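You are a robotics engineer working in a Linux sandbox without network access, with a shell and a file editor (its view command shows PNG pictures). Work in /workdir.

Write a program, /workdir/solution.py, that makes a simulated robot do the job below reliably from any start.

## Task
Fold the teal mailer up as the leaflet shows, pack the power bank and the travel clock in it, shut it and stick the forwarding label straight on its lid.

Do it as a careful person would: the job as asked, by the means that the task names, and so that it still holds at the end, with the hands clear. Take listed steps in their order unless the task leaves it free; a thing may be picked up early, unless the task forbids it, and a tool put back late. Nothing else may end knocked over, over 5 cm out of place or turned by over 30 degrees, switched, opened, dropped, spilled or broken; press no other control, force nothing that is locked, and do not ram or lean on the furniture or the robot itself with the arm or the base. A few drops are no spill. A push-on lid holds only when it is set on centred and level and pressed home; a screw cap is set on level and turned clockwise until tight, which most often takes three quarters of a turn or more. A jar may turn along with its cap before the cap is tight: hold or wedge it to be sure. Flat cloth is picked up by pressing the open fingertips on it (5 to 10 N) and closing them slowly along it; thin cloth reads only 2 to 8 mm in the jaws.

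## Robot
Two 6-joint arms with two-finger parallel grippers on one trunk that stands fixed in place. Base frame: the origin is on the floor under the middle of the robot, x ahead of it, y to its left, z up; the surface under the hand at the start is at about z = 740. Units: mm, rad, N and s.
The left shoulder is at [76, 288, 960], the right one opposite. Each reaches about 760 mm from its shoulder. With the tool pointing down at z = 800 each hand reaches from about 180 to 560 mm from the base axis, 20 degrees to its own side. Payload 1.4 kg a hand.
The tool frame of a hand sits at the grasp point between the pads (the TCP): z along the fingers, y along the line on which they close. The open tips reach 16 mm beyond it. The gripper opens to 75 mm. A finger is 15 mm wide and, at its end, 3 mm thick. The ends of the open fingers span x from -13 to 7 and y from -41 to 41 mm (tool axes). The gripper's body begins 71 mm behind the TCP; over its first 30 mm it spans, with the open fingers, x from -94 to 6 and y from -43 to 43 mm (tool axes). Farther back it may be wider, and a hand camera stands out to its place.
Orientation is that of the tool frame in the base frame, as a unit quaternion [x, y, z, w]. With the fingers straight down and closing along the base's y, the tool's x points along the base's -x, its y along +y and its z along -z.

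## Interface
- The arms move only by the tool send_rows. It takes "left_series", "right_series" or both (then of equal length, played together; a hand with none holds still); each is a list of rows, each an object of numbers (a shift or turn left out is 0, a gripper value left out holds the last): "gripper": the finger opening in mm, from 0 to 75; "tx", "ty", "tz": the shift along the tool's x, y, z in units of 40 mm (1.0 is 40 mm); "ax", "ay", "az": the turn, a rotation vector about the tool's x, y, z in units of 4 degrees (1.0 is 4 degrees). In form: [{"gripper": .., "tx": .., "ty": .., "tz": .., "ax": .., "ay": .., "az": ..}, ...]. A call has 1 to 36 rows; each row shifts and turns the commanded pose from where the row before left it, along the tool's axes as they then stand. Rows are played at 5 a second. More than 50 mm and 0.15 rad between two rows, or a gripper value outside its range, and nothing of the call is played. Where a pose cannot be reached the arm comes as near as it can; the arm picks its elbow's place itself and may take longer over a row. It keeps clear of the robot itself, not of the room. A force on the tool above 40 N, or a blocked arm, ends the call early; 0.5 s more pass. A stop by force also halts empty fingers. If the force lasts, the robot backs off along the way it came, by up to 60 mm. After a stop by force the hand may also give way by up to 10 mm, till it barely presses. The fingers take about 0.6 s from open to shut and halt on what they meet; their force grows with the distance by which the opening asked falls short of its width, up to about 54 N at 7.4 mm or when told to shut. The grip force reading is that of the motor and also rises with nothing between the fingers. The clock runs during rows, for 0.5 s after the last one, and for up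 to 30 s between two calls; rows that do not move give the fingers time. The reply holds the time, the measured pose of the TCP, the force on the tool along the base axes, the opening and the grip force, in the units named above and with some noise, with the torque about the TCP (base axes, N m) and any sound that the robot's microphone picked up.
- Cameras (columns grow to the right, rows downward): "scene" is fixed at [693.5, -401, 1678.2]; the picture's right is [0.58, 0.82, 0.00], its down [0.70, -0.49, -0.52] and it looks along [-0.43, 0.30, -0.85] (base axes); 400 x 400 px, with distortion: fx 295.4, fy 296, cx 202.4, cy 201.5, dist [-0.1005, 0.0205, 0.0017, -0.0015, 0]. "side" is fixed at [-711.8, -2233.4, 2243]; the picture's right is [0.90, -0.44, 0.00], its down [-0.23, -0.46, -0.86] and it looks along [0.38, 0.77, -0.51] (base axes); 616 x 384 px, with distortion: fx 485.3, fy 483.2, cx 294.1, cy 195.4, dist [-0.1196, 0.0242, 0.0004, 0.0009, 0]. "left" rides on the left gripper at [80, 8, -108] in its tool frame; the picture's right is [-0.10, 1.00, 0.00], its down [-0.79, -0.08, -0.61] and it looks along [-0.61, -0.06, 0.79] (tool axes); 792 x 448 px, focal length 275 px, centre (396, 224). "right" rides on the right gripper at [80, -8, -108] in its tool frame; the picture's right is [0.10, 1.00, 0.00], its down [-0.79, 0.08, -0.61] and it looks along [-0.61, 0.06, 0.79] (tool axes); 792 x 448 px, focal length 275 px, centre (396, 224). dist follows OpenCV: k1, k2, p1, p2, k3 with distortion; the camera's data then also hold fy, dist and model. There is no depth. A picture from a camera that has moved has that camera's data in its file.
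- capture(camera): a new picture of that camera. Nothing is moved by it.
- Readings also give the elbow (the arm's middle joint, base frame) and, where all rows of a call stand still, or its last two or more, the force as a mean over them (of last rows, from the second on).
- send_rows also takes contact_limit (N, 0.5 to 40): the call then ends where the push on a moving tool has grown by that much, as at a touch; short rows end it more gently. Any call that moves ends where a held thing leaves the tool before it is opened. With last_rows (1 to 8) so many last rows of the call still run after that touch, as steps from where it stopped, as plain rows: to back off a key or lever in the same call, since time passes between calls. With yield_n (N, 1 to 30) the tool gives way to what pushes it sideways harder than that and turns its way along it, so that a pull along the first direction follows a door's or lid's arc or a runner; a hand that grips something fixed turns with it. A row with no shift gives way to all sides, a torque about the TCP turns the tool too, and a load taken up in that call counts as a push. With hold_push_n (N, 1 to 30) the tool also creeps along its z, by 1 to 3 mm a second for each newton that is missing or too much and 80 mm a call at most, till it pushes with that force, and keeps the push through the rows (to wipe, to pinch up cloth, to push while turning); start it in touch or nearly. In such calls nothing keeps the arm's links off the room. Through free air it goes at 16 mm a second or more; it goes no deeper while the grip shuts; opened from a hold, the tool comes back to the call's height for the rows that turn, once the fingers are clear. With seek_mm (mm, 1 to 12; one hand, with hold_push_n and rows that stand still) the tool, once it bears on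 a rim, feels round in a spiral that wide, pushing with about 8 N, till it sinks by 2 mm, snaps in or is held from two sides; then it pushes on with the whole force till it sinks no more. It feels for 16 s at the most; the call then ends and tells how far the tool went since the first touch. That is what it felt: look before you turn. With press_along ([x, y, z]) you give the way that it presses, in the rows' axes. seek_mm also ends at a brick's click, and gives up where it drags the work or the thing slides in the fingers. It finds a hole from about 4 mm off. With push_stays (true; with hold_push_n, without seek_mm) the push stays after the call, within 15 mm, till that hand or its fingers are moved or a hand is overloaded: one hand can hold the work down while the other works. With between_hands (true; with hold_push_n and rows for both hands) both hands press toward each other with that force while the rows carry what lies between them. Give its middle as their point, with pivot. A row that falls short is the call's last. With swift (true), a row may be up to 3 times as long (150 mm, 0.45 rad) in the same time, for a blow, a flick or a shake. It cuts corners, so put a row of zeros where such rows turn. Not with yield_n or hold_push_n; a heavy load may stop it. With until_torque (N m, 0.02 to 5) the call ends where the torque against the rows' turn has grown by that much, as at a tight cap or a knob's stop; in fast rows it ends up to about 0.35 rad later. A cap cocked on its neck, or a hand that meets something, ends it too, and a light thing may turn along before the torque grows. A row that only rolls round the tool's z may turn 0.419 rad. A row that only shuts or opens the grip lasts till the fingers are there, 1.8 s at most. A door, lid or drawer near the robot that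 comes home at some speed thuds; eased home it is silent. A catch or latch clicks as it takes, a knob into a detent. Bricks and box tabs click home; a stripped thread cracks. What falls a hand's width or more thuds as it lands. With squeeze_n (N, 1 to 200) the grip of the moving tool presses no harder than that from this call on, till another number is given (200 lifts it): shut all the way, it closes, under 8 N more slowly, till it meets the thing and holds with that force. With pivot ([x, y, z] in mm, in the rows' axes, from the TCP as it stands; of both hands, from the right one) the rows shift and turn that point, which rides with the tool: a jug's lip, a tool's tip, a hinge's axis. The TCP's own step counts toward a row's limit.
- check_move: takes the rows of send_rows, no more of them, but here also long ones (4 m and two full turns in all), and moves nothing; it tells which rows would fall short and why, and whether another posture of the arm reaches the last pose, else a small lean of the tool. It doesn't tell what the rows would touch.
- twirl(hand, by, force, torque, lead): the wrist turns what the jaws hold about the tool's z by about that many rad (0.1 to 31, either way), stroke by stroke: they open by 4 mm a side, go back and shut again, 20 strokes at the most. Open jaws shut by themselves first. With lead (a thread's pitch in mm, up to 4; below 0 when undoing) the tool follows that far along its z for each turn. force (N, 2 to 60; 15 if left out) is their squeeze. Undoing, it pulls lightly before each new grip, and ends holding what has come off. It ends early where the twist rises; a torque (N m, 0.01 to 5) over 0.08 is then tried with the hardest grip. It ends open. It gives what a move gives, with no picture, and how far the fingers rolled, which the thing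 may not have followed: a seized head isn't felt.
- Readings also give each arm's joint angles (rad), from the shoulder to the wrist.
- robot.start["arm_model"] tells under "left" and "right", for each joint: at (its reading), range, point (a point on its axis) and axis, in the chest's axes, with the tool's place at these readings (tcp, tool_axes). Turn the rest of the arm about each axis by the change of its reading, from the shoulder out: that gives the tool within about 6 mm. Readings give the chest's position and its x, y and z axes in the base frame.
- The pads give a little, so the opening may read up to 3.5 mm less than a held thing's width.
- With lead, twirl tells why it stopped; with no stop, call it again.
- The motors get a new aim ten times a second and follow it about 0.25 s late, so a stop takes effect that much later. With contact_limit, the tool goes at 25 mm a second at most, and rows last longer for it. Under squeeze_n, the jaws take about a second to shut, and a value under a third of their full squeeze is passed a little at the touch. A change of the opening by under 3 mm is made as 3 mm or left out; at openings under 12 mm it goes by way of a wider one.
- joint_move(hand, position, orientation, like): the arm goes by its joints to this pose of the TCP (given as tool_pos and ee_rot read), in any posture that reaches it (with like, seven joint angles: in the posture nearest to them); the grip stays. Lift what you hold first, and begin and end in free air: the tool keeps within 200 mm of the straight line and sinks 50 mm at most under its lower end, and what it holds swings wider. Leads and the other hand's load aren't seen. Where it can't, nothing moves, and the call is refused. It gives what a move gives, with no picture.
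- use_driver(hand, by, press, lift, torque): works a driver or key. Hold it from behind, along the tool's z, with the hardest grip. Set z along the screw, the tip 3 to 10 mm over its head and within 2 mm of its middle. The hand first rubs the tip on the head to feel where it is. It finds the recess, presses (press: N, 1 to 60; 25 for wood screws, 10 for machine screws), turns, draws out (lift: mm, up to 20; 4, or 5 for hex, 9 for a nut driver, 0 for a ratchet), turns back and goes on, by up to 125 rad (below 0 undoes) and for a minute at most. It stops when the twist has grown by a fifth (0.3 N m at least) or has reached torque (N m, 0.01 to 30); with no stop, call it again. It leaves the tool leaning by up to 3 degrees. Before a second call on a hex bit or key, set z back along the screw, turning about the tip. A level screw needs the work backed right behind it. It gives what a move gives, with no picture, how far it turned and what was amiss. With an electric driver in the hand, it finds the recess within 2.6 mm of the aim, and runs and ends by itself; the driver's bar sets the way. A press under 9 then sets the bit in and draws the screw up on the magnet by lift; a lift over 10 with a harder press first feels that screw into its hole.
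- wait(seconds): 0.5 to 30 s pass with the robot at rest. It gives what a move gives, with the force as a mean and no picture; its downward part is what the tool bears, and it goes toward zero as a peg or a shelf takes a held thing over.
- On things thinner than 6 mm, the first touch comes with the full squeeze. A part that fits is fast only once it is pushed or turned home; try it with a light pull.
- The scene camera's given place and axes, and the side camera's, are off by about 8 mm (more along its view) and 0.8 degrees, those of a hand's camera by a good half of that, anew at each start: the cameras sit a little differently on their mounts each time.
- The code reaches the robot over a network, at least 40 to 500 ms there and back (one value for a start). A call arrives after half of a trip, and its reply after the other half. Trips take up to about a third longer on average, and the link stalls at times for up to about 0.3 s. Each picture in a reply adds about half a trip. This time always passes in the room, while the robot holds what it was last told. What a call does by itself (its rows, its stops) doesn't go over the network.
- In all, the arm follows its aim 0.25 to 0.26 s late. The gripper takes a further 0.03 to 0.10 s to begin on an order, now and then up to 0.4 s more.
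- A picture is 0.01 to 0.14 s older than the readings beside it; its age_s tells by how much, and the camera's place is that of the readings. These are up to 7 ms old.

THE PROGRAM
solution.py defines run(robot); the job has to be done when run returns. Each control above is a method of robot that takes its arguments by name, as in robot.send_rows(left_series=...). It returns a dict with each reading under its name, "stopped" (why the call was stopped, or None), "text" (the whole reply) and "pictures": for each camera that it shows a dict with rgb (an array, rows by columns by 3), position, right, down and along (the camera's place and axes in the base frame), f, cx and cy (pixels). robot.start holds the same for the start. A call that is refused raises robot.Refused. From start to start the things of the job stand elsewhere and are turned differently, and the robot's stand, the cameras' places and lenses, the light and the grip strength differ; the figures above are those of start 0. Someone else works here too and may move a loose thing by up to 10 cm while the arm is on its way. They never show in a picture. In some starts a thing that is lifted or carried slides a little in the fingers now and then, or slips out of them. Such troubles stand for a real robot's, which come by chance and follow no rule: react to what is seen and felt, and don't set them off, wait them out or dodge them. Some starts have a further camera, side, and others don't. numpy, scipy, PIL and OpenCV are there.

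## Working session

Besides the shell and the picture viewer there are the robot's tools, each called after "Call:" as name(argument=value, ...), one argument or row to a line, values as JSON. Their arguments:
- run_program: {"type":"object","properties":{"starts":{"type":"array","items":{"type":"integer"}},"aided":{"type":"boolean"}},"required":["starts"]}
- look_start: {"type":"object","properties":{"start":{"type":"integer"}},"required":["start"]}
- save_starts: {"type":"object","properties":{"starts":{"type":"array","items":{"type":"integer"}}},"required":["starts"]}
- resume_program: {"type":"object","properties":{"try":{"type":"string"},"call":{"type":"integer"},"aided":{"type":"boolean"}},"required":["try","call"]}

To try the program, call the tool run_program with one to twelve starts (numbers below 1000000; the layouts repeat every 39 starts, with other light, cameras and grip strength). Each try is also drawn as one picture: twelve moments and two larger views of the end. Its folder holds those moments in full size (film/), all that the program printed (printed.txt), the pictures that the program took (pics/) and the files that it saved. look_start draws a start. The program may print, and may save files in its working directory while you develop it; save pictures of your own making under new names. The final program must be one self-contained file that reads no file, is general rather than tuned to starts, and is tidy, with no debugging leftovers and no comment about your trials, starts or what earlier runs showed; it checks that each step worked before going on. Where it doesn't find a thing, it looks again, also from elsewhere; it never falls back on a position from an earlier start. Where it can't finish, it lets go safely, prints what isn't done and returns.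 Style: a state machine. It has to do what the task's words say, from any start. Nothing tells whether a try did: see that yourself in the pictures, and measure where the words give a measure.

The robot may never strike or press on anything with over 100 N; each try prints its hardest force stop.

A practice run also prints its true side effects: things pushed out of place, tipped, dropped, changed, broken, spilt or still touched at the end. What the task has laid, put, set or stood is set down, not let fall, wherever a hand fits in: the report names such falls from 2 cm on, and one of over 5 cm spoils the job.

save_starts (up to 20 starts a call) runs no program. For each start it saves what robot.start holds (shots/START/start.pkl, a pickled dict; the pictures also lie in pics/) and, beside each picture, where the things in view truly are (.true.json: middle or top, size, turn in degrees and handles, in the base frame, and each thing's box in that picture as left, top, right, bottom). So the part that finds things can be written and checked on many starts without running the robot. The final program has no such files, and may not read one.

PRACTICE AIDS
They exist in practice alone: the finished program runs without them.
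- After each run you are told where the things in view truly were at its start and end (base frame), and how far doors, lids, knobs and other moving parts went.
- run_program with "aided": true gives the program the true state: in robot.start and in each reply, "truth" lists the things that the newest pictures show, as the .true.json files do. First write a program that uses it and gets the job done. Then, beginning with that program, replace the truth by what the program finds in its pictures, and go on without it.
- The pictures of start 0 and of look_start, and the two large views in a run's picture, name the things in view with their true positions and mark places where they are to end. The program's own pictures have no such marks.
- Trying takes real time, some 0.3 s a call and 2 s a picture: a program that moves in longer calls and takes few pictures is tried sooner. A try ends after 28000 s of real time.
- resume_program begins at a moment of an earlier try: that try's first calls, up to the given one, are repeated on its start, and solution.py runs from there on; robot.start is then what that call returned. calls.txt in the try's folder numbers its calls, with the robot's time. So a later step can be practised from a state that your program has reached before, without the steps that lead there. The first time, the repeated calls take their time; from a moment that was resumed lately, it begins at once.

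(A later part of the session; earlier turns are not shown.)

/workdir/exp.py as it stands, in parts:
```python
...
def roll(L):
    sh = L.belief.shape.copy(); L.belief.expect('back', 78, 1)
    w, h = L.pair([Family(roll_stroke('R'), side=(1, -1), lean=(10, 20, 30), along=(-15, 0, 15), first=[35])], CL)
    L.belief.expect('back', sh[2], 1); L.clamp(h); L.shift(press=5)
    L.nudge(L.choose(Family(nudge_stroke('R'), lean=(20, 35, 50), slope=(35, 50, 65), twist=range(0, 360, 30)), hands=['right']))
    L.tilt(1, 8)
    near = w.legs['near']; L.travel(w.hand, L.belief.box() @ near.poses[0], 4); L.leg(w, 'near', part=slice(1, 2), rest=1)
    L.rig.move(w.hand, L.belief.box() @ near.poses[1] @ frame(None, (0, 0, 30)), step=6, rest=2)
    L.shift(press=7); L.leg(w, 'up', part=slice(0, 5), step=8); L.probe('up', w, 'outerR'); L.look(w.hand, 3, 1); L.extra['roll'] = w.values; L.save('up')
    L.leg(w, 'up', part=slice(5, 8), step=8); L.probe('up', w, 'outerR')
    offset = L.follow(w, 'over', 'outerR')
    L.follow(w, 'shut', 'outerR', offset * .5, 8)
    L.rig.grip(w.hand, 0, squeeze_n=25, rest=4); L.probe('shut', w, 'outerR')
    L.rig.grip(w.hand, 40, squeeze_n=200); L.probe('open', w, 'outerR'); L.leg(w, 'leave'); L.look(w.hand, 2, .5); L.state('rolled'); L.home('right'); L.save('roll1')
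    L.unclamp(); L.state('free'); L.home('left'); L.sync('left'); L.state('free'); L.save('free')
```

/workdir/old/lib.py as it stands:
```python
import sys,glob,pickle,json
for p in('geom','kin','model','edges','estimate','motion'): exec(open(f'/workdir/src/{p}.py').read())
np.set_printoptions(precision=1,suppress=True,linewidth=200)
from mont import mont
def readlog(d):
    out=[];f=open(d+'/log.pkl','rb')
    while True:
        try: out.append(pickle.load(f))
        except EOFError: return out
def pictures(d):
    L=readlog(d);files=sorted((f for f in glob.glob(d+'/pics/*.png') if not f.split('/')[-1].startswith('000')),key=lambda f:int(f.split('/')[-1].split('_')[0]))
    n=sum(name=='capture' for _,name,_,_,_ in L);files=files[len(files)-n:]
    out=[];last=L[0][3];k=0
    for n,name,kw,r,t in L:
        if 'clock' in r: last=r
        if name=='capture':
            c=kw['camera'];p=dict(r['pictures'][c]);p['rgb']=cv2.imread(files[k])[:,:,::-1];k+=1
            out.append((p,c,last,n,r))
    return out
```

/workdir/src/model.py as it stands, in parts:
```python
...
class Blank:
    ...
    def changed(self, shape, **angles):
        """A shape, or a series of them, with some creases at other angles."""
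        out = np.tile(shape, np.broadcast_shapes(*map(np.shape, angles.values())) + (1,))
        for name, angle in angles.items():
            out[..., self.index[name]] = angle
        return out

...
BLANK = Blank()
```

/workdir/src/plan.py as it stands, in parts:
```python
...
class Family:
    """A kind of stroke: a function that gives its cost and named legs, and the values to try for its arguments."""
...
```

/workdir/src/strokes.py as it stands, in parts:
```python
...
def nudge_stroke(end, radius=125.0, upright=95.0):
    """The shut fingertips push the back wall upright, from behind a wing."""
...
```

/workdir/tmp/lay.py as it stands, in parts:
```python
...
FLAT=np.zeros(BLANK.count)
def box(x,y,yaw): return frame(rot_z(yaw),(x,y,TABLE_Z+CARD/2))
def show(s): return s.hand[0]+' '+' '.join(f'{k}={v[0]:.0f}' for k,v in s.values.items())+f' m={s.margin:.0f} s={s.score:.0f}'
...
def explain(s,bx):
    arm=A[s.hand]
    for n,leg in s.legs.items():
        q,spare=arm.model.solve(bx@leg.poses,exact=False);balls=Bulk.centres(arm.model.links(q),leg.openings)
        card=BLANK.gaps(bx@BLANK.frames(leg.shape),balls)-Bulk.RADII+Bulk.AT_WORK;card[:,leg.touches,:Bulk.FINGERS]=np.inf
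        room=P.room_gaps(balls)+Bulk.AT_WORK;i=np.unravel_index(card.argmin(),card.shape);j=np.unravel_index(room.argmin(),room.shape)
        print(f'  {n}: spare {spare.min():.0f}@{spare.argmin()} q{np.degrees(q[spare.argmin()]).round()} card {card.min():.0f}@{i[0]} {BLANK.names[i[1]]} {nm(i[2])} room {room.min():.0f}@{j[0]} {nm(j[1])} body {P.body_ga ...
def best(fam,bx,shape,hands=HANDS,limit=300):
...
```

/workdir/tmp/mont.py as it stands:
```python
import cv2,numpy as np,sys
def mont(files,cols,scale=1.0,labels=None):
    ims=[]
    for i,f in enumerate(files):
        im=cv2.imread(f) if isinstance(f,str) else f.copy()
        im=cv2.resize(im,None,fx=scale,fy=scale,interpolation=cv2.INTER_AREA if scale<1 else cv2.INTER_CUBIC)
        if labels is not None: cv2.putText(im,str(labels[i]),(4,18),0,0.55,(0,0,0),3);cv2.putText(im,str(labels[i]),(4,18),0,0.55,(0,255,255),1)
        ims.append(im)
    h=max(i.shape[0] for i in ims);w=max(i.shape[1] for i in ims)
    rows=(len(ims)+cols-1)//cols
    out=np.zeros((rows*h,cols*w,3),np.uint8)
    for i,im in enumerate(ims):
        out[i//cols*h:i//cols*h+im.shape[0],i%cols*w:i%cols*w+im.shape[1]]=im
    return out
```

```bash
cd /workdir; cat src/kin.py src/edges.py src/estimate.py; cat tmp/lib.py pics.py last.sh build.sh
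```

```text
# ---------------------------------------------------------------- arm kinematics

JOINTS = [0, 1, 3, 4, 5, 6]
DOWN = np.diag([-1.0, 1.0, -1.0])
WRIST = np.array([-43.9, 0.0, -166.0])


class Chain:
    """The nominal chain of one arm, as the motors' readings describe it."""
    SHOULDER, UPPER, FOREARM, CROOK, KNUCKLE = 20.0, 264.0, 244.9, 60.0, 74.1

    def __init__(self, model, chest, side):
        self.side = side
        self.at = np.array(model['at'])[JOINTS]
        self.limits = np.array(model['range'])[JOINTS]
        self.points = apply(chest, np.array(model['point'])[JOINTS])
        self.axes = unit(np.array(model['axis'])[JOINTS] @ chest[:3, :3].T)
        self.tool = chest @ frame(orthonormal(np.array(model['tool_axes']).T), model['tcp'])
        self.foot = np.r_[self.points[0, :2], self.points[1, 2]]

    def forward(self, q):
        """Tool frame, joint points and joint axes."""
        turns = turn(self.axes, np.degrees(q - self.at))
        R, t = np.eye(3), np.zeros(3)
        points, axes = np.empty((2,) + q.shape + (3,))
        for i in range(6):
            points[..., i, :], axes[..., i, :] = R @ self.points[i] + t, R @ self.axes[i]
            R = R @ turns[..., i, :, :]
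            t = points[..., i, :] - R @ self.points[i]
        return frame(R, t) @ self.tool, points, axes

    def guess(self, goal):
        """Joint angles for tool frames in closed form, and how far the arm could still stretch (mm)."""
        x, z = goal[..., :3, 0], goal[..., :3, 2]
        wrist = apply(goal, WRIST) - self.foot
        swing = heading(wrist)
        radial, lateral = vectors(cos(swing), sin(swing), 0), vectors(-sin(swing), cos(swing), 0)
        pitch = np.arctan2((z * radial).sum(-1), z[..., 2]) % (2 * np.pi)
        tilt = np.arcsin(np.clip((z * lateral).sum(-1), -1, 1))
        out = (wrist * radial).sum(-1) - self.SHOULDER - self.KNUCKLE * np.sin(pitch)
        up = wrist[..., 2] - self.KNUCKLE * np.cos(pitch)
        span, lower = np.hypot(out, up), np.hypot(self.FOREARM, self.CROOK)
        elbow = np.arccos(np.clip((span ** 2 - self.UPPER ** 2 - lower ** 2) / (2 * self.UPPER * lower), -1, 1))
        shoulder = np.arctan2(out, up) - np.arctan2(lower * np.sin(elbow), self.UPPER + lower * np.cos(elbow))
        elbow = elbow + np.arctan2(self.CROOK, self.FOREARM)
        unrolled = np.cos(pitch)[..., None] * radial - np.sin(pitch)[..., None] * UP
        roll = np.arctan2((cross(unrolled, x) * z).sum(-1), (unrolled * x).sum(-1))
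        q = [-self.side * np.radians(swing), shoulder, elbow, pitch - shoulder - elbow,
             np.pi / 2 + self.side * tilt, -self.side * roll]
        return np.stack(q, -1), self.UPPER + lower - span

    def refine(self, goal, q):
        """Joint angles for tool frames, from angles that are nearly right."""
        for _ in range(3):
            T, points, axes = self.forward(q)
            twist = cross(np.swapaxes(T[..., :3, :3], -1, -2), np.swapaxes(goal[..., :3, :3], -1, -2)).sum(-2) / 2
            error = np.concatenate([goal[..., :3, 3] - T[..., :3, 3], 200 * twist], -1)
            J = np.concatenate([cross(axes, T[..., None, :3, 3] - points), 200 * axes], -1)
            q = q + np.linalg.solve(J @ np.swapaxes(J, -1, -2) + 20 * np.eye(6), J @ error[..., None])[..., 0]
        return q


def camera_mount(side):
    """The hand camera's nominal frame in the tool frame; side is +1 for the left hand."""
    axes = [[-0.0975 * side, 0.9952, 0], [-0.7867, -0.077 * side, -0.6125], [-0.6095, -0.06 * side, 0.7905]]
    return frame(orthonormal(np.array(axes).T), [80, 7.9 * side, -107.8])


class ArmModel:
    """Where the tool and its camera truly are, given the motors' angles and the arm's error terms.

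    The terms: base shift and tilt (6), joint zeros (6), sag per unit load (6), play (6), camera mount (6).
    """
    SIZE = 30
    MEAN = np.r_[0, 0, -2, 0, -0.5, 0, np.zeros(6), 0, 0.03, 0.21, 0.46, 0.45, 0,
                 -0.17, -0.06, -0.02, 0, -0.08, -0.02, np.zeros(6)]
    SPREAD = np.r_[3, 3, 5, 0.6, 0.6, 0.3, 2.5, 1.5, 1.5, 3, 2, 2, 0.01, 0.05, 0.1, 0.25, 0.25, 0.01,
                   np.full(6, 0.06), 4, 4, 9, 0.5, 0.5, 0.5]
    MASSES = np.triu(np.tile([1.3, 1.0, 0.45, 0.4, 0.7], (6, 1)), -1)
    STIFFNESS = np.array([55, 70, 70, 22, 12, 12.0])
    SHUNNED = np.array([0, 0, 0, 0, 6, 0])

    def __init__(self, chain):
        self.chain = chain
        self.mount = camera_mount(chain.side)
        self.terms = self.MEAN.copy()

    def load(self, q):
        """Gravity's torque on each joint (N m), from rough link masses."""
        T, points, axes = self.chain.forward(q)
        hand = apply(T, (-40, 0, -100))[..., None, :]
        centres = np.concatenate([(points[..., 1:5, :] + points[..., 2:6, :]) / 2, hand], -2)
        lever = self.MASSES @ centres - self.MASSES.sum(1)[:, None] * points
        return 0.00981 * cross(lever, axes)[..., 2] - (0, 8, 5, 0, 0, 0)

    def base(self, terms):
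        return placed(rot_exp(np.radians(terms[3:6])), self.chain.points[0] + terms[:3], self.chain.points[0])

    def bend(self, terms, load, lean):
        return np.radians(terms[6:12] + terms[12:18] * load + terms[18:24] * lean)

    def links(self, q, lean=0.0):
        """The true tool frame, joint points and joint axes."""
        base = self.base(self.terms)
        T, points, axes = self.chain.forward(q + self.bend(self.terms, self.load(q), lean))
        return base @ T, apply(base, points), axes @ base[:3, :3].T

    def true_mount(self, terms):
        return self.mount @ frame(rot_exp(np.radians(terms[27:30])), terms[24:27])

    def camera(self, terms, q, load, lean):
        """The camera's frame, and its shift and turn (base axes) per unit of each term."""
        base = self.base(terms)
        T, points, axes = self.chain.forward(q + self.bend(terms, load, lean))
        C = base @ T @ self.true_mount(terms)
        points, axes = apply(base, points), axes @ base[:3, :3].T

        def turns(about, through):
            return np.radians(np.r_[cross(about, C[:3, 3] - through).T, about.T])
        joints = turns(axes, points)
        return C, np.c_[np.eye(6, 3), turns(np.eye(3), points[0]), joints, joints * load, joints * lean,
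                        np.r_[C[:3, :3], np.zeros((3, 3))], turns(C[:3, :3].T, C[:3, 3])]

    def solve(self, goal, exact=True):
        """Motor angles that bring the tool truly to these frames, and the margin to the arm's limits (degrees)."""
        goal = inverse(self.base(self.terms)) @ goal
        links, stretch = self.chain.guess(goal)
        q = links - self.bend(self.terms, 0.0, 0.0)
        if exact:
            q = self.chain.refine(goal, links) - self.bend(self.terms, self.load(q), 0.0)
        return q, np.minimum(self.spare(q), (stretch - 8) / 2)

    def spare(self, q):
        return (np.degrees(np.minimum(q - self.chain.limits[:, 0], self.chain.limits[:, 1] - q)) - self.SHUNNED).min(-1)

    def strain(self, q, force, point):
        """How far the soft joints must be urged beyond their angles to bear with a force at a tool point."""
        T, points, axes = self.chain.forward(q)
        return rotate(cross(axes, apply(T, point)[..., None, :] - points), force) / 1000 / self.STIFFNESS


# ---------------------------------------------------------------- pictures

class View:
    """A picture with its lens, and the colour measures that tell card, table and gripper apart."""

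    def __init__(self, picture):
        self.rgb = np.asarray(picture['rgb'])[..., :3]
        self.focal = np.array([picture['f'], picture.get('fy', picture['f'])], float)
        self.centre = np.array([picture['cx'], picture['cy']], float) - 0.5
        axes = np.array([picture['right'], picture['down'], picture['along']], float).T
        self.stated = frame(orthonormal(axes), picture['position'])
        if 'dist' in picture:
            K = np.array([[self.focal[0], 0, self.centre[0]], [0, self.focal[1], self.centre[1]], [0, 0, 1]])
            self.rgb = cv2.undistort(np.ascontiguousarray(self.rgb), K, np.array(picture['dist'], float))
        smooth = cv2.GaussianBlur(self.rgb.astype(np.float32), (0, 0), 0.7)
        r, g, b = smooth[..., 0], smooth[..., 1], smooth[..., 2]
        self.teal = (g - r) / (g + r + 20)
        self.wood = (r - b) / (r + b + 40)
        self.red, self.green = r.copy(), g.copy()
        self.size = np.array(self.rgb.shape[1::-1])

    def project(self, points):
        """Pixels of points given in the camera's frame."""
        return points[..., :2] / np.maximum(points[..., 2:], 1.0) * self.focal + self.centre

    def rays(self, pixels):
        flat = (np.asarray(pixels, float) - self.centre) / self.focal
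        return np.concatenate([flat, np.ones_like(flat[..., :1])], -1)

    def inside(self, pixels, margin=3):
        return ((pixels >= margin) & (pixels < self.size - margin)).all(-1)


def sample(image, pixels):
    """Values of an image at a two-dimensional array of pixels."""
    pixels = np.clip(pixels, -1e4, 1e4).astype(np.float32)
    return cv2.remap(image, pixels[..., 0], pixels[..., 1], cv2.INTER_LINEAR, borderMode=cv2.BORDER_REPLICATE)


def peaks(strength, offsets):
    """Place and height of each row's highest peak, to a fraction of a step."""
    rows = np.arange(len(strength))
    k = np.clip(strength.argmax(1), 1, strength.shape[1] - 2)
    a, b, c = strength[rows, k - 1], strength[rows, k], strength[rows, k + 1]
    shift = np.clip(0.5 * (a - c) / np.minimum(a - 2 * b + c, -1e-6), -1, 1)
    return offsets[k] + shift * (offsets[1] - offsets[0]), b


def fingertip_pixels(views):
    """The two open fingertips in a hand's pictures: the only things that stay dark in all of them."""
    liveliness = [2.0 * v.rgb.max(-1) - v.rgb.min(-1) for v in views]
    image = cv2.GaussianBlur(np.percentile(liveliness, 70, axis=0).astype(np.float32), (0, 0), 0.6)
    image = cv2.resize(image[140:260, 270:522], None, fx=4, fy=4, interpolation=cv2.INTER_LINEAR)
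    tips = []
    for start in (0, 504):
        half = image[:, start:start + 504]
        dark, bright = np.percentile(half[-60:], 10), np.median(half[:160])
        count, labels, stats, _ = cv2.connectedComponentsWithStats((half < (dark + bright) / 2).astype(np.uint8))
        if count < 2:
            return None
        rows, columns = np.nonzero(labels == 1 + stats[1:, cv2.CC_STAT_AREA].argmax())
        cap = rows < rows.min() + 8
        tips.append(((columns[cap].mean() + start + 0.5) / 4 + 269.5, rows.min() / 4 + 139.5))
    return np.array(tips)


# ---------------------------------------------------------------- what is believed about arms and mailer

TIP = np.array([6.0, 39.2, 15.0])


class Shot:
    """A hand camera's picture with the motor angles at which it was taken."""

    def __init__(self, hand, view, q, load, lean, slack=1.0):
        self.hand, self.view, self.q, self.load, self.lean, self.slack = hand, view, q, load, lean, slack
        self.camera = None


class Edges:
    """Places in one picture at which edges of the card were found."""

    def __init__(self, shot, points, owner, normal, found, weight, sought):
        self.shot, self.points, self.owner, self.normal = shot, points, owner, normal
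        self.found, self.weight, self.sought = found, weight, sought
        self.miss = np.zeros(len(points))


class Belief:
    """One Gaussian over both arms' error terms, the mailer's place and its crease angles."""
    ARM = {'left': slice(0, ArmModel.SIZE), 'right': slice(ArmModel.SIZE, 2 * ArmModel.SIZE)}
    PLACE = slice(2 * ArmModel.SIZE, 2 * ArmModel.SIZE + 6)
    SHAPE = slice(PLACE.stop, PLACE.stop + BLANK.count)
    SIZE = SHAPE.stop
    WOBBLE = np.array([0.7, 0.7, 0.7, 0.2, 0.2, 0.2])

    def __init__(self, models):
        self.models = models
        self.mean = np.r_[ArmModel.MEAN, ArmModel.MEAN, 400, 0, TABLE_Z + CARD / 2, 0, 0, -90, np.zeros(BLANK.count)]
        self.cov = np.diag(np.r_[ArmModel.SPREAD, ArmModel.SPREAD, 30, 30, 0.05, 0.02, 0.02, 8,
                                 np.full(BLANK.count, 0.02)] ** 2)

    def box(self, mean=None):
        place = (self.mean if mean is None else mean)[self.PLACE]
        return frame(rot_z(place[5]) @ rot_exp(np.radians([place[3], place[4], 0])), place[:3])

    @property
    def shape(self):
        return self.mean[self.SHAPE]

    def angle(self, name):
        return self.shape[BLANK.index[name]]

    def doubt(self, name):
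        i = self.SHAPE.start + BLANK.index[name]
        return np.sqrt(self.cov[i, i])

    def reset(self, i, value, spread):
        self.cov[i, :] = self.cov[:, i] = 0
        self.cov[i, i], self.mean[i] = spread ** 2, value

    def expect(self, name, angle, spread):
        self.reset(self.SHAPE.start + BLANK.index[name], angle, spread)

    def put(self, x, y, yaw, shift, twist):
        for k, value, spread in ((0, x, shift), (1, y, shift), (5, yaw, twist)):
            self.reset(self.PLACE.start + k, value, spread)

    def loosen(self, shift, twist):
        for k, spread in ((0, shift), (1, shift), (5, twist)):
            self.cov[self.PLACE.start + k, self.PLACE.start + k] += spread ** 2

    def publish(self):
        for hand in HANDS:
            self.models[hand].terms = self.mean[self.ARM[hand]].copy()

    def see_fingertips(self, hand, view, pixels):
        """Fix the camera's place on the hand from where it sees the open fingertips."""
        model, part = self.models[hand], self.ARM[hand]
        tips = np.array([TIP * (1, -1, 1), TIP])

        def pixels_at(terms):
            return view.project(apply(inverse(model.true_mount(terms)), tips)).ravel()
        mean = self.mean.copy()
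        for _ in range(4):
            now = pixels_at(mean[part])
            H = np.zeros((4, self.SIZE))
            for k in range(24, 30):
                H[:, part.start + k] = (pixels_at(mean[part] + 0.01 * np.eye(ArmModel.SIZE)[k]) - now) / 0.01
            gain = self.cov @ H.T @ np.linalg.inv(H @ self.cov @ H.T + 0.3 ** 2 * np.eye(4))
            mean = self.mean + gain @ (pixels.ravel() - now + H @ (mean - self.mean))
        if np.abs(pixels_at(mean[part]) - pixels.ravel()).max() > 1.5:
            return False
        self.mean, self.cov = mean, self.cov - gain @ H @ self.cov
        self.publish()
        return True

    def camera(self, shot, mean, wobble):
        C, J = self.models[shot.hand].camera(mean[self.ARM[shot.hand]], shot.q, shot.load, shot.lean)
        return frame(rot_exp(np.radians(wobble[3:])) @ C[:3, :3], C[:3, 3] + wobble[:3]), J

    def find_edges(self, shot, C, mean, reach):
        """Seek the card's outline across each edge that the camera should see, within reach pixels."""
        view, frames = shot.view, BLANK.frames(mean[self.SHAPE])
        to_camera = inverse(C) @ self.box(mean)
        eye = inverse(to_camera)[:3, 3]
        R, t = frames[BLANK.owner, :3, :3], frames[BLANK.owner, :3, 3]
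        middle, along, outward = (np.einsum('nij,nj->ni', R, v) for v in (BLANK.edge, BLANK.along, BLANK.outward))
        middle, face = middle + t, R[:, :, 2]
        sight = middle - eye
        distance = np.linalg.norm(sight, axis=1)
        across = cross(along, sight)
        across /= np.linalg.norm(across, axis=1)[:, None] + 1e-9
        across *= np.where((across * outward).sum(1) < 0, -1, 1)[:, None]
        lift = np.sign((across * face).sum(1)) * CARD / 2
        rim = middle + lift[:, None] * face
        seen = apply(to_camera, rim)
        pixels = view.project(seen)
        keep = (seen[:, 2] > 20) & view.inside(pixels, 6) & (np.abs((along * sight).sum(1)) < 0.97 * distance)
        step = (distance / view.focal[0])[:, None] * across
        hits = BLANK.cast(frames, eye, middle - 0.5 * outward)
        keep &= ~(hits < 1 - 4.0 / distance).any(0)
        for pixels_out in (2.0, 5.0):
            keep &= ~np.isfinite(BLANK.cast(frames, eye, rim + pixels_out * step)).any(0)
        chosen = np.flatnonzero(keep)
        if len(chosen) < 5:
            return None
        pixels = pixels[chosen]
        tangent = view.project(apply(to_camera, (rim + along)[chosen])) - pixels
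        normal = np.c_[tangent[:, 1], -tangent[:, 0]] / (np.linalg.norm(tangent, axis=1)[:, None] + 1e-9)
        normal *= np.sign(((view.project(apply(to_camera, (rim + step)[chosen])) - pixels) * normal).sum(1))[:, None]
        offsets = np.arange(-reach - 4, reach + 4.01, 0.5)
        line = pixels[:, None] + offsets[None, :, None] * normal[:, None]
        teal, wood, red = sample(view.teal, line), sample(view.wood, line), sample(view.red, line)
        rise = (red[:, 9:-7] - red[:, 7:-9]) * ((teal[:, :-16] > 0.12) & (wood[:, 16:] > 0.08))
        offsets = offsets[8:-8]
        shift, height = peaks(rise * np.exp(-(offsets / reach) ** 2 / 4), offsets)
        good = height > 4
        points = BLANK.edge[chosen] + lift[chosen, None] * (0, 0, 1)
        return Edges(shot, points[good], BLANK.owner[chosen][good], normal[good],
                     (pixels + shift[:, None] * normal)[good], np.ones(good.sum()), len(chosen))

    def linearise(self, edges, C, camera_jacobian, mean):
        """Pixel misses of the found edges, and their change with the state and with the picture's wobble."""
        view, box = edges.shot.view, self.box(mean)
        frames = box @ BLANK.frames(mean[self.SHAPE])
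        world = np.einsum('nij,nj->ni', frames[edges.owner, :3, :3], edges.points) + frames[edges.owner, :3, 3]
        seen = apply(inverse(C), world)
        seen[:, 2] = np.maximum(seen[:, 2], 5.0)
        edges.miss = ((edges.found - view.project(seen)) * edges.normal).sum(1)
        scaled = edges.normal * view.focal / seen[:, 2:]
        pull = np.c_[scaled, -(scaled * seen[:, :2]).sum(1) / seen[:, 2]] @ C[:3, :3].T
        by_camera = -np.c_[pull, cross(world - C[:3, 3], pull)]
        J = np.zeros((len(world), self.SIZE))
        J[:, self.ARM[edges.shot.hand]] = by_camera @ camera_jacobian
        box_axes = np.c_[box[:3, :2], (0, 0, 1)]
        J[:, self.PLACE] = np.c_[pull, np.radians(cross(world - box[:3, 3], pull) @ box_axes)]
        axes = np.einsum('kij,kj->ki', frames[:, :3, :3], BLANK.axis)
        pivots = np.einsum('kij,kj->ki', frames[:, :3, :3], BLANK.pivot) + frames[:, :3, 3]
        swing = cross(world, pull) @ axes.T - pull @ cross(axes, pivots).T
        J[:, self.SHAPE] = np.radians(swing) * BLANK.carries[:, edges.owner].T
        J[:, self.SHAPE.start] = 0
        return J, by_camera * np.r_[1, 1, 1, np.radians([1, 1, 1])]

    def fit(self, shots, reaches=(14, 9, 6, 4, 3), start=None):
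        """Fit the pictures. Gives the mean, covariance and edges; the belief itself is left as it is."""
        size = self.SIZE + 6 * len(shots)
        prior = np.r_[self.mean, np.zeros(size - self.SIZE)]
        knowledge = np.zeros((size, size))
        knowledge[:self.SIZE, :self.SIZE] = np.linalg.inv(self.cov)
        wobbles = [slice(self.SIZE + 6 * i, self.SIZE + 6 * i + 6) for i in range(len(shots))]
        for shot, part in zip(shots, wobbles):
            knowledge[part, part] = np.diag((shot.slack * self.WOBBLE) ** -2)
        x = prior.copy()
        if start is not None:
            x[:self.SIZE] = start
        for reach in reaches:
            found = [self.find_edges(shot, self.camera(shot, x, x[part])[0], x, reach)
                     for shot, part in zip(shots, wobbles)]
            for _ in range(3):
                H, g = knowledge.copy(), knowledge @ (prior - x)
                for shot, part, edges in zip(shots, wobbles, found):
                    shot.camera, camera_jacobian = self.camera(shot, x, x[part])
                    if edges is None or not len(edges.points):
                        continue
                    J = np.zeros((len(edges.points), size))
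                    J[:, :self.SIZE], J[:, part] = self.linearise(edges, shot.camera, camera_jacobian, x)
                    noise = 0.3 * reach
                    weight = edges.weight / noise ** 2 / (1 + (edges.miss / noise) ** 2)
                    H += J.T @ (J * weight[:, None])
                    g += J.T @ (edges.miss * weight)
                x = x + np.linalg.solve(H, g)
        return x[:self.SIZE], np.linalg.inv(H)[:self.SIZE, :self.SIZE], [e for e in found if e is not None]

    def adopt(self, mean, cov):
        self.mean, self.cov = mean.copy(), (cov + cov.T) / 2
        self.publish()
import sys,glob,pickle,json,os
PARTS=open('/workdir/PARTS').read().split()
for p in PARTS: exec(compile(open(f'/workdir/src/{p}.py').read(),p+'.py','exec'))
np.set_printoptions(precision=1,suppress=True,linewidth=200)
from mont import mont
def readlog(d):
    out=[];f=open(d+'/log.pkl','rb')
    while True:
        try: out.append(pickle.load(f))
        except EOFError: return out
def pictures(d):
    L=readlog(d);files=sorted((f for f in glob.glob(d+'/pics/*.png') if not f.split('/')[-1].startswith('000')),key=lambda f:int(f.split('/')[-1].split('_')[0]))
    n=sum(name=='capture' for _,name,_,_,_ in L);files=files[len(files)-n:]
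    out=[];last=L[0][3];k=0
    for n,name,kw,r,t in L:
        if 'clock' in r: last=r
        if name=='capture':
            c=kw['camera'];p=dict(r['pictures'][c]);p['rgb']=cv2.imread(files[k])[:,:,::-1];k+=1
            out.append((p,c,last,n,r))
    return out
import sys,glob,cv2
sys.path.insert(0,'/workdir/tmp')
from mont import mont
import argparse
a=argparse.ArgumentParser();a.add_argument('-d',default='');a.add_argument('-c',default='');a.add_argument('-n',type=int,default=6);a.add_argument('-s',type=float,default=0.8);a.add_argument('-k',type=int,default=2);a.add_argument('-f',default='');a.add_argument('--crop',default='');a.add_argument('--film',action='store_true')
a=a.parse_args()
d=sorted(glob.glob('/workdir/runs/'+a.d+'*'))[-1]
fs=sorted(glob.glob(d+('/film/*.png' if a.film else '/pics/*'+a.c+'*.png')),key=lambda f:(len(f.split('/')[-1].split('_')[0]),f))
if a.f: fs=[f for f in fs if f.split('/')[-1].split('_')[0].lstrip('0') in a.f.split(',')]
else: fs=fs[-a.n:]
ims=[cv2.imread(f) for f in fs]
if a.crop: x0,y0,x1,y1=map(int,a.crop.split(','));ims=[i[y0:y1,x0:x1] for i in ims]
cv2.imwrite('/workdir/tmp/a.png',mont(ims,a.k,a.s,[f.split('/')[-1][:-4] for f in fs]));print(d,[f.split('/')[-1] for f in fs])
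#!/bin/bash
cd /workdir/runs; d=$(ls -d [0-9]* | tail -1); echo $d; cat $d/dev.txt | cut -c1-${1:-260} | tail -${2:-80}
#!/bin/bash
# usage: build.sh [extra parts in src/]; PARTS + dev + extras + exp.py
cd /workdir; for p in $(cat PARTS) dev "$@"; do cat src/$p.py; done > solution.py; cat exp.py >> solution.py
```

```bash
cd /workdir/tmp; cat > t1.py <<'E'
from lay import *
sh=BLANK.changed(FLAT,front=83,back=67,front_earR=93,front_earL=88,back_earR=88,back_earL=77)
bx=box(420,30,-96)
fam=Family(nudge_stroke('R'), lean=(0,20, 35, 50), slope=(20,35, 50, 65,80), twist=range(0, 360, 30))
s=best(fam,bx,sh,['right']);print(show(s));explain(s,bx)
E
python3 t1.py
```

```text
r lean=50 slope=80 twist=330 m=19 s=12
  near: spare 19@0 q[  7.  47.  66.  61.  39. -99.] card 38@1 wingR palm room 108@1 cam body 312
  push: spare 27@0 q[ 12.  45.  76.  47.  40. -91.] card 34@3 tuck fin room 114@0 cam body 252
  leave: spare 20@1 q[  8.  42.  73.  59.  40. -98.] card 37@0 tuck fin room 118@0 cam body 299
```

```bash
cd /workdir; sed -i "s/lean=(20, 35, 50), slope=(35, 50, 65), twist/lean=(20, 35, 50, 60), slope=(50, 65, 80, 90), twist/" exp.py; ./build.sh; python3 dry.py 34
```

```text
397 pair right {'up': 1, 'along': 76, 'lean': 35, 'twist': 120, 'first': -5, 'last': 30} 20 hold {'side': -1, 'lean': 30, 'along': -40} 25 score 11 1.6s
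426 pair right {'side': -1, 'lean': 20, 'along': 0, 'first': 35} 13 hold {'side': -1, 'lean': 30, 'along': -40} 25 score 11 0.5s
436 chose right {'lean': 50, 'slope': 80, 'twist': 330} margin 15 0.0s
dry done, clock 140
```

Call:
resume_program(
  try="052_start34",
  call=382,
  aided=true,
)

```text
start 34: the program ran to its end; ended at 887 s after 107 calls; force stops 0; side effects: parcel front is still touched; parcel right side is still touched; parcel right inner is still touched; picture: runs/053_start34/film.png
truly, at the start (base frame, mm): teal mailer middle [417.0, -26.0, 741.0], turned -120.0 degrees; power bank middle [588.0, -297.0, 748.0], turned -177.0 degrees; teal mailer inside top [420.0, -28.0, 743.0], turned -120.0 degrees; travel clock middle [507.0, -442.0, 749.0], turned -10.0 degrees; forwarding label middle [557.0, 295.0, 815.0], turned -127.0 degrees; teal mailer right inner wall middle [323.0, -190.0, 741.0], turned to 0.0 degrees (shut 90.0, open 0.0); teal mailer right wall top middle [340.0, -161.0, 741.0], turned to -0.0 degrees (shut 90.0, open 0.0); teal mailer right outer wall middle [357.0, -130.0, 741.0], turned to -0.0 degrees (shut 90.0, open 0.0); teal mailer right front ear middle [287.0, -78.0, 741.0], turned to -0.0 degrees (shut 90.0, open 0.0); teal mailer front wall middle [341.0, 17.0, 741.0], turned to 0.0 degrees (shut 90.0, open 0.0); teal mailer right back ear middle [437.0, -165.0, 741.0], turned to -0.0 degrees (shut 90.0, open 0.0); teal mailer left front ear middle [396.0, 112.0, 741.0], turned to -0.0 degrees (shut 90.0, open 0.0); teal mailer left outer wall middle [477.0, 78.0, 741.0], turned to -0.0 degrees (shut 90.0, open 0.0); teal mailer back wall middle [493.0, -70.0, 741.0], turned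 to -0.0 degrees (shut 90.0, open 0.0); teal mailer right lid wing middle [519.0, -200.0, 741.0], turned to 0.0 degrees (shut 90.0, open 0.0); teal mailer left wall top middle [494.0, 108.0, 741.0], turned to -0.0 degrees (shut 90.0, open 0.0)
truly, at the end (base frame, mm): teal mailer middle [428.0, 30.0, 741.0], turned -94.0 degrees; power bank middle [588.0, -297.0, 748.0], turned -177.0 degrees; teal mailer inside top [432.0, 30.0, 743.0], turned -94.0 degrees; travel clock middle [507.0, -442.0, 749.0], turned -10.0 degrees; forwarding label middle [557.0, 295.0, 815.0], turned -127.0 degrees; teal mailer right inner wall middle [422.0, -45.0, 778.0], turned to 107.7 degrees (shut 90.0, open 0.0); teal mailer right wall top middle [422.0, -55.0, 806.0], turned to 57.8 degrees (shut 90.0, open 0.0); teal mailer right outer wall middle [421.0, -58.0, 773.0], turned to 89.8 degrees (shut 90.0, open 0.0); teal mailer right back ear middle [459.0, -57.0, 776.0], turned to 90.4 degrees (shut 90.0, open 0.0); teal mailer right front ear middle [387.0, -52.0, 774.0], turned to 90.6 degrees (shut 90.0, open 0.0); teal mailer front wall middle [368.0, 35.0, 772.0], turned to 83.0 degrees (shut 90.0, open 0.0); teal mailer left front ear middle [400.0, 118.0, 774.0], turned to 87.8 degrees (shut 90.0, open 0.0); teal mailer right lid wing middle [497.0, -76.0, 858.0], turned to 1.4 degrees (shut 90.0, open 0.0); teal mailer back wall middle [490.0, 25.0, 773.0], turned to 79.5 degrees (shut 90.0, open 0.0); teal mailer left outer wall middle [437.0, 150.0, 742.0], turned to 0.8 degrees (shut 90.0, open 0.0); teal mailer left back ear middle [473.0, 117.0, 776.0], turned to 76.9 degrees (shut 90.0, open 0.0)
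truly, parts that move: teal mailer right inner wall turns from 90 (shut) to 0 (open) degrees: 0 at the start, 0 to 107.7 on the way, 107.7 at the end; teal mailer right wall top turns from 90 (shut) to 0 (open) degrees: -0 at the start, -0 to 70.2 on the way, 57.8 at the end; teal mailer right outer wall turns from 90 (shut) to 0 (open) degrees: -0 at the start, -0 to 91.9 on the way, 89.8 at the end; teal mailer right front ear turns from 90 (shut) to 0 (open) degrees: -0 at the start, -0 to 105.5 on the way, 90.6 at the end; teal mailer front wall turns from 90 (shut) to 0 (open) degrees: 0 at the start, 0 to 84.1 on the way, 83 at the end; teal mailer right back ear turns from 90 (shut) to 0 (open) degrees: -0 at the start, -0 to 162.1 on the way, 90.4 at the end; teal mailer left front ear turns from 90 (shut) to 0 (open) degrees: -0 at the start, -2.9 to 162.7 on the way, 87.8 at the end; teal mailer left outer wall turns from 90 (shut) to 0 (open) degrees: -0 at the start, -0 to 7.8 on the way, 0.8 at the end
```

```bash
cd /workdir; ./last.sh 250
```

```text
053_start34
382 carry left {'side': array([-1.]), 'lean': array([15.]), 'along': array([-40.])} 13.75
384 look left 203 257 0.47 [423.1   9.8 741.4  -0.    0.  -91.5] true [427.0, 10.0, 741.0] -91.0
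391 clamped tip [-36.5 -60.5  37. ] w 2.6 F [-3.5  4.3  0.4] | [427.0, 9.0, 742.0] -91.0 0 b=67 beL=77 beR=67 f=83 feL=88 feR=93
396 shifted tip [-37.3 -59.   37.2] w 2.6 F [-1.2  2.   3.4] | [425.0, 20.0, 741.0] -115.0 0 b=67 beL=77 beR=67 f=82 feL=88 feR=93
401 look left 206 251 0.37 [ 422.3   21.5  741.4    0.    -0.  -114.5] true [425.0, 20.0, 741.0] -115.0
401 pair right {'up': 1, 'along': 76, 'lean': 35, 'twist': 120, 'first': -5, 'last': 30} 20 hold {'side': -1, 'lean': 30, 'along': -40} 25 score 11 1.8s
403 look left 218 255 0.49 [ 422.4   21.1  741.4    0.     0.  -114.5] true [425.0, 20.0, 741.0] -115.0
410 clamped tip [-37.7 -60.   39.9] w 2.6 F [ 0.4 -0.2  0.2] | [426.0, 20.0, 742.0] -114.0 0 b=67 beL=77 beR=67 f=82 feL=88 feR=93
413 shifted tip [-38.3 -60.8  38.6] w 2.6 F [ 3.8 -0.9  8.4] | [426.0, 20.0, 742.0] -114.0 0 b=67 beL=77 beR=67 f=82 feL=88 feR=93
415 look right 166 492 0.29 [ 423.7   21.1  741.4    0.     0.  -114.1] true [426.0, 20.0, 742.0] -114.0
424 over e [-1.6 -0.7  3. ] o [-6.5  0.1  8.7] tip [-29.3  73.5  24.3] r 38 a 140 w 0.0 F [ 0.7 -3.2 -1.8] | [426.0, 20.0, 741.0] -114.0 0 b=67 beL=77 beR=150 f=82 feL=88 feR=93
426 over e [ 1.5 -1.1 -2.1] o [-5.3 -0.9  7. ] tip [-37.   78.4  19.1] r 42 a 153 w 0.0 F [3.5 0.9 2.8] | [426.0, 20.0, 741.0] -114.0 0 b=66 beL=77 beR=162 f=82 feL=88 feR=93
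429 look right 339 425 0.39 [ 423.3   19.6  741.4    0.     0.  -114.2] true [426.0, 20.0, 742.0] -114.0
429 poked | [426.0, 20.0, 742.0] -114.0 0 b=66 beL=77 beR=92 f=82 feL=88 feR=93
435 shifted tip [-37.7 -58.9  40.3] w 2.6 F [ 3.5 -1.1  0.5] | [427.0, 30.0, 742.0] -95.0 0 b=66 beL=77 beR=92 f=81 feL=88 feR=93
440 look left 184 253 0.44 [423.4  30.  741.4  -0.   -0.  -95. ] true [427.0, 30.0, 741.0] -95.0
440 checkpoint ears
440 pair right {'side': -1, 'lean': 20, 'along': 0, 'first': 35} 13 hold {'side': -1, 'lean': 30, 'along': -40} 25 score 11 0.5s
442 look left 184 255 0.49 [423.6  29.7 741.4  -0.   -0.  -95.1] true [427.0, 30.0, 741.0] -95.0
449 clamped tip [-37.1 -60.5  38.6] w 2.6 F [ 0.8 -1.   0.2] | [427.0, 30.0, 742.0] -95.0 0 b=66 beL=77 beR=92 f=83 feL=88 feR=93
452 shifted tip [-37.7 -60.7  37.4] w 2.6 F [-1.8  0.3  5. ] | [427.0, 30.0, 741.0] -95.0 0 b=66 beL=77 beR=92 f=83 feL=88 feR=93
452 chose right {'lean': 60, 'slope': 80, 'twist': 0} margin 14 0.0s
456 pushed | [427.0, 30.0, 742.0] -95.0 1 b=92 beL=77 beR=92 f=84 feL=88 feR=93
458 nudged | [427.0, 30.0, 741.0] -95.0 0 b=79 beL=77 beR=92 f=83 feL=88 feR=93
460 tilted tip [-42.7 -60.5  44.5] w 2.6 F [ 3.3 -2.3 -0.2] | [427.0, 31.0, 753.0] -95.0 8 b=79 beL=77 beR=92 f=83 feL=88 feR=93 oL=8
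466 shifted tip [-36.6 -60.7  36.9] w 2.6 F [-3.8  2.2 10.5] | [427.0, 30.0, 742.0] -95.0 0 b=78 beL=77 beR=92 f=83 feL=88 feR=93 oR=7
468 up tip [64.5 -2.  82.3] r 105 a 52 w 65.0 F [ 2.8  0.2 -2.5] | [428.0, 30.0, 742.0] -94.0 0 b=78 beL=77 beR=92 f=83 feL=88 feR=93 iR=7 oR=63 tR=8
469 look right 158 254 0.19 [424.5  31.5 741.4  -0.    0.  -94.7] true [428.0, 30.0, 742.0] -94.0
469 checkpoint up
471 up tip [ 0.2 -1.7 87.1] r 87 a 90 w 65.0 F [ 4.1 -4.2  3.4] | [428.0, 30.0, 741.0] -94.0 0 beL=77 beR=96 f=83 feL=88 feR=101 iR=13 oR=92 tR=21
475 over e [-1.9  2.   4.5] o [-3.6  4.  13.9] tip [-16.1  -2.   73.7] r 75 a 102 w 53.9 F [ 1.8  0.3 -2.1] | [428.0, 30.0, 741.0] -94.0 0 beL=77 beR=96 f=83 feL=88 feR=101 iR=10 oR=92 tR=49
477 over e [-1.1  1.8 -1. ] o [-4.5  5.4 13.1] tip [-19.3  -1.8  69.1] r 72 a 106 w 53.9 F [ 3.  -3.4  2.9] | [428.0, 30.0, 741.0] -94.0 0 b=78 beL=77 beR=99 f=83 feL=88 feR=105 iR=12 oR=92 tR=60
479 over e [-0.4  0.9 -2.1] o [-4.8  6.2 11.3] tip [-20.1  -0.9  63.8] r 67 a 107 w 53.9 F [ 4.8 -4.4  2.7] | [428.0, 30.0, 741.0] -94.0 0 b=78 beR=100 f=83 feL=88 feR=104 iR=22 oR=92 tR=65
481 over e [ 1.   0.7 -2.4] o [-4.   6.7  9.5] tip [-20.3  -0.7  56.4] r 60 a 110 w 50.9 F [ 4.7 -4.9  1.8] | [428.0, 30.0, 741.0] -94.0 0 b=78 beL=77 beR=99 f=83 feL=88 feR=95 iR=32 oR=91 tR=70
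484 over e [-0.   0.1  0.7] o [-1.9  7.2  4.9] tip [-17.3  -0.1  42.8] r 46 a 112 w 46.9 F [-2.8  3.3  1.9] | [428.0, 30.0, 741.0] -94.0 0 b=79 beL=77 beR=98 f=83 feL=88 feR=98 iR=58 oR=91 tR=66
486 over e [ 3.4 -1.4 -1.4] o [0.8 6.1 3.8] tip [-17.6   1.4  35.7] r 40 a 116 w 40.0 F [-1.  -1.6  5.3] | [428.0, 30.0, 741.0] -94.0 0 b=79 beL=77 beR=94 f=83 feL=88 feR=93 iR=69 oR=90 tR=65
488 shut e [ 3.8 -2.6 -5.6] o [ 3.4  1.  -2.6] tip [-13.4   2.6  31.2] r 34 a 113 w 31.7 F [-4.5  2.4  2.4] | [428.0, 30.0, 741.0] -94.0 0 b=79 beL=77 beR=93 f=83 feL=88 feR=93 iR=84 oR=90 tR=62
   !! 489 stopped in row 3 (right hand): the held thing left the tool; the commanded pose is now the measured one
Traceback (most recent call last):
  File "solution.py", line 1508, in run
    try: trial(robot)
  File "solution.py", line 1524, in trial
    roll(L)
  File "solution.py", line 1537, in roll
    L.follow(w, 'shut', 'outerR', offset * .5, 8)
  File "solution.py", line 1454, in follow
    L.rig.move(w.hand, frame(None, offset) @ pose, opening, force, leg.point, step=8)
  File "solution.py", line 861, in move
    return self.play({hand: self.along(hand, goals, openings, forces, point, step, angle)}, **options)
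  File "solution.py", line 844, in play
    raise Setback(f"a move ended early: {reply['stopped'] or 'it fell short'}")
<run_path>.Setback: a move ended early: stopped in row 3 (right hand): the held thing left the tool; the commanded pose is now the measured one
```

```bash
cd /workdir; python3 pics.py -c right -n 6; ls runs/053_start34/film | head -20
```

```text
/workdir/runs/053_start34 ['538_right.png', '540_right.png', '542_right.png', '545_right.png', '547_right.png', '549_right.png']
00_517s.png
01_577s.png
02_608s.png
03_676s.png
04_729s.png
05_735s.png
06_795s.png
07_799s.png
08_823s.png
09_840s.png
10_843s.png
11_887s.png
```

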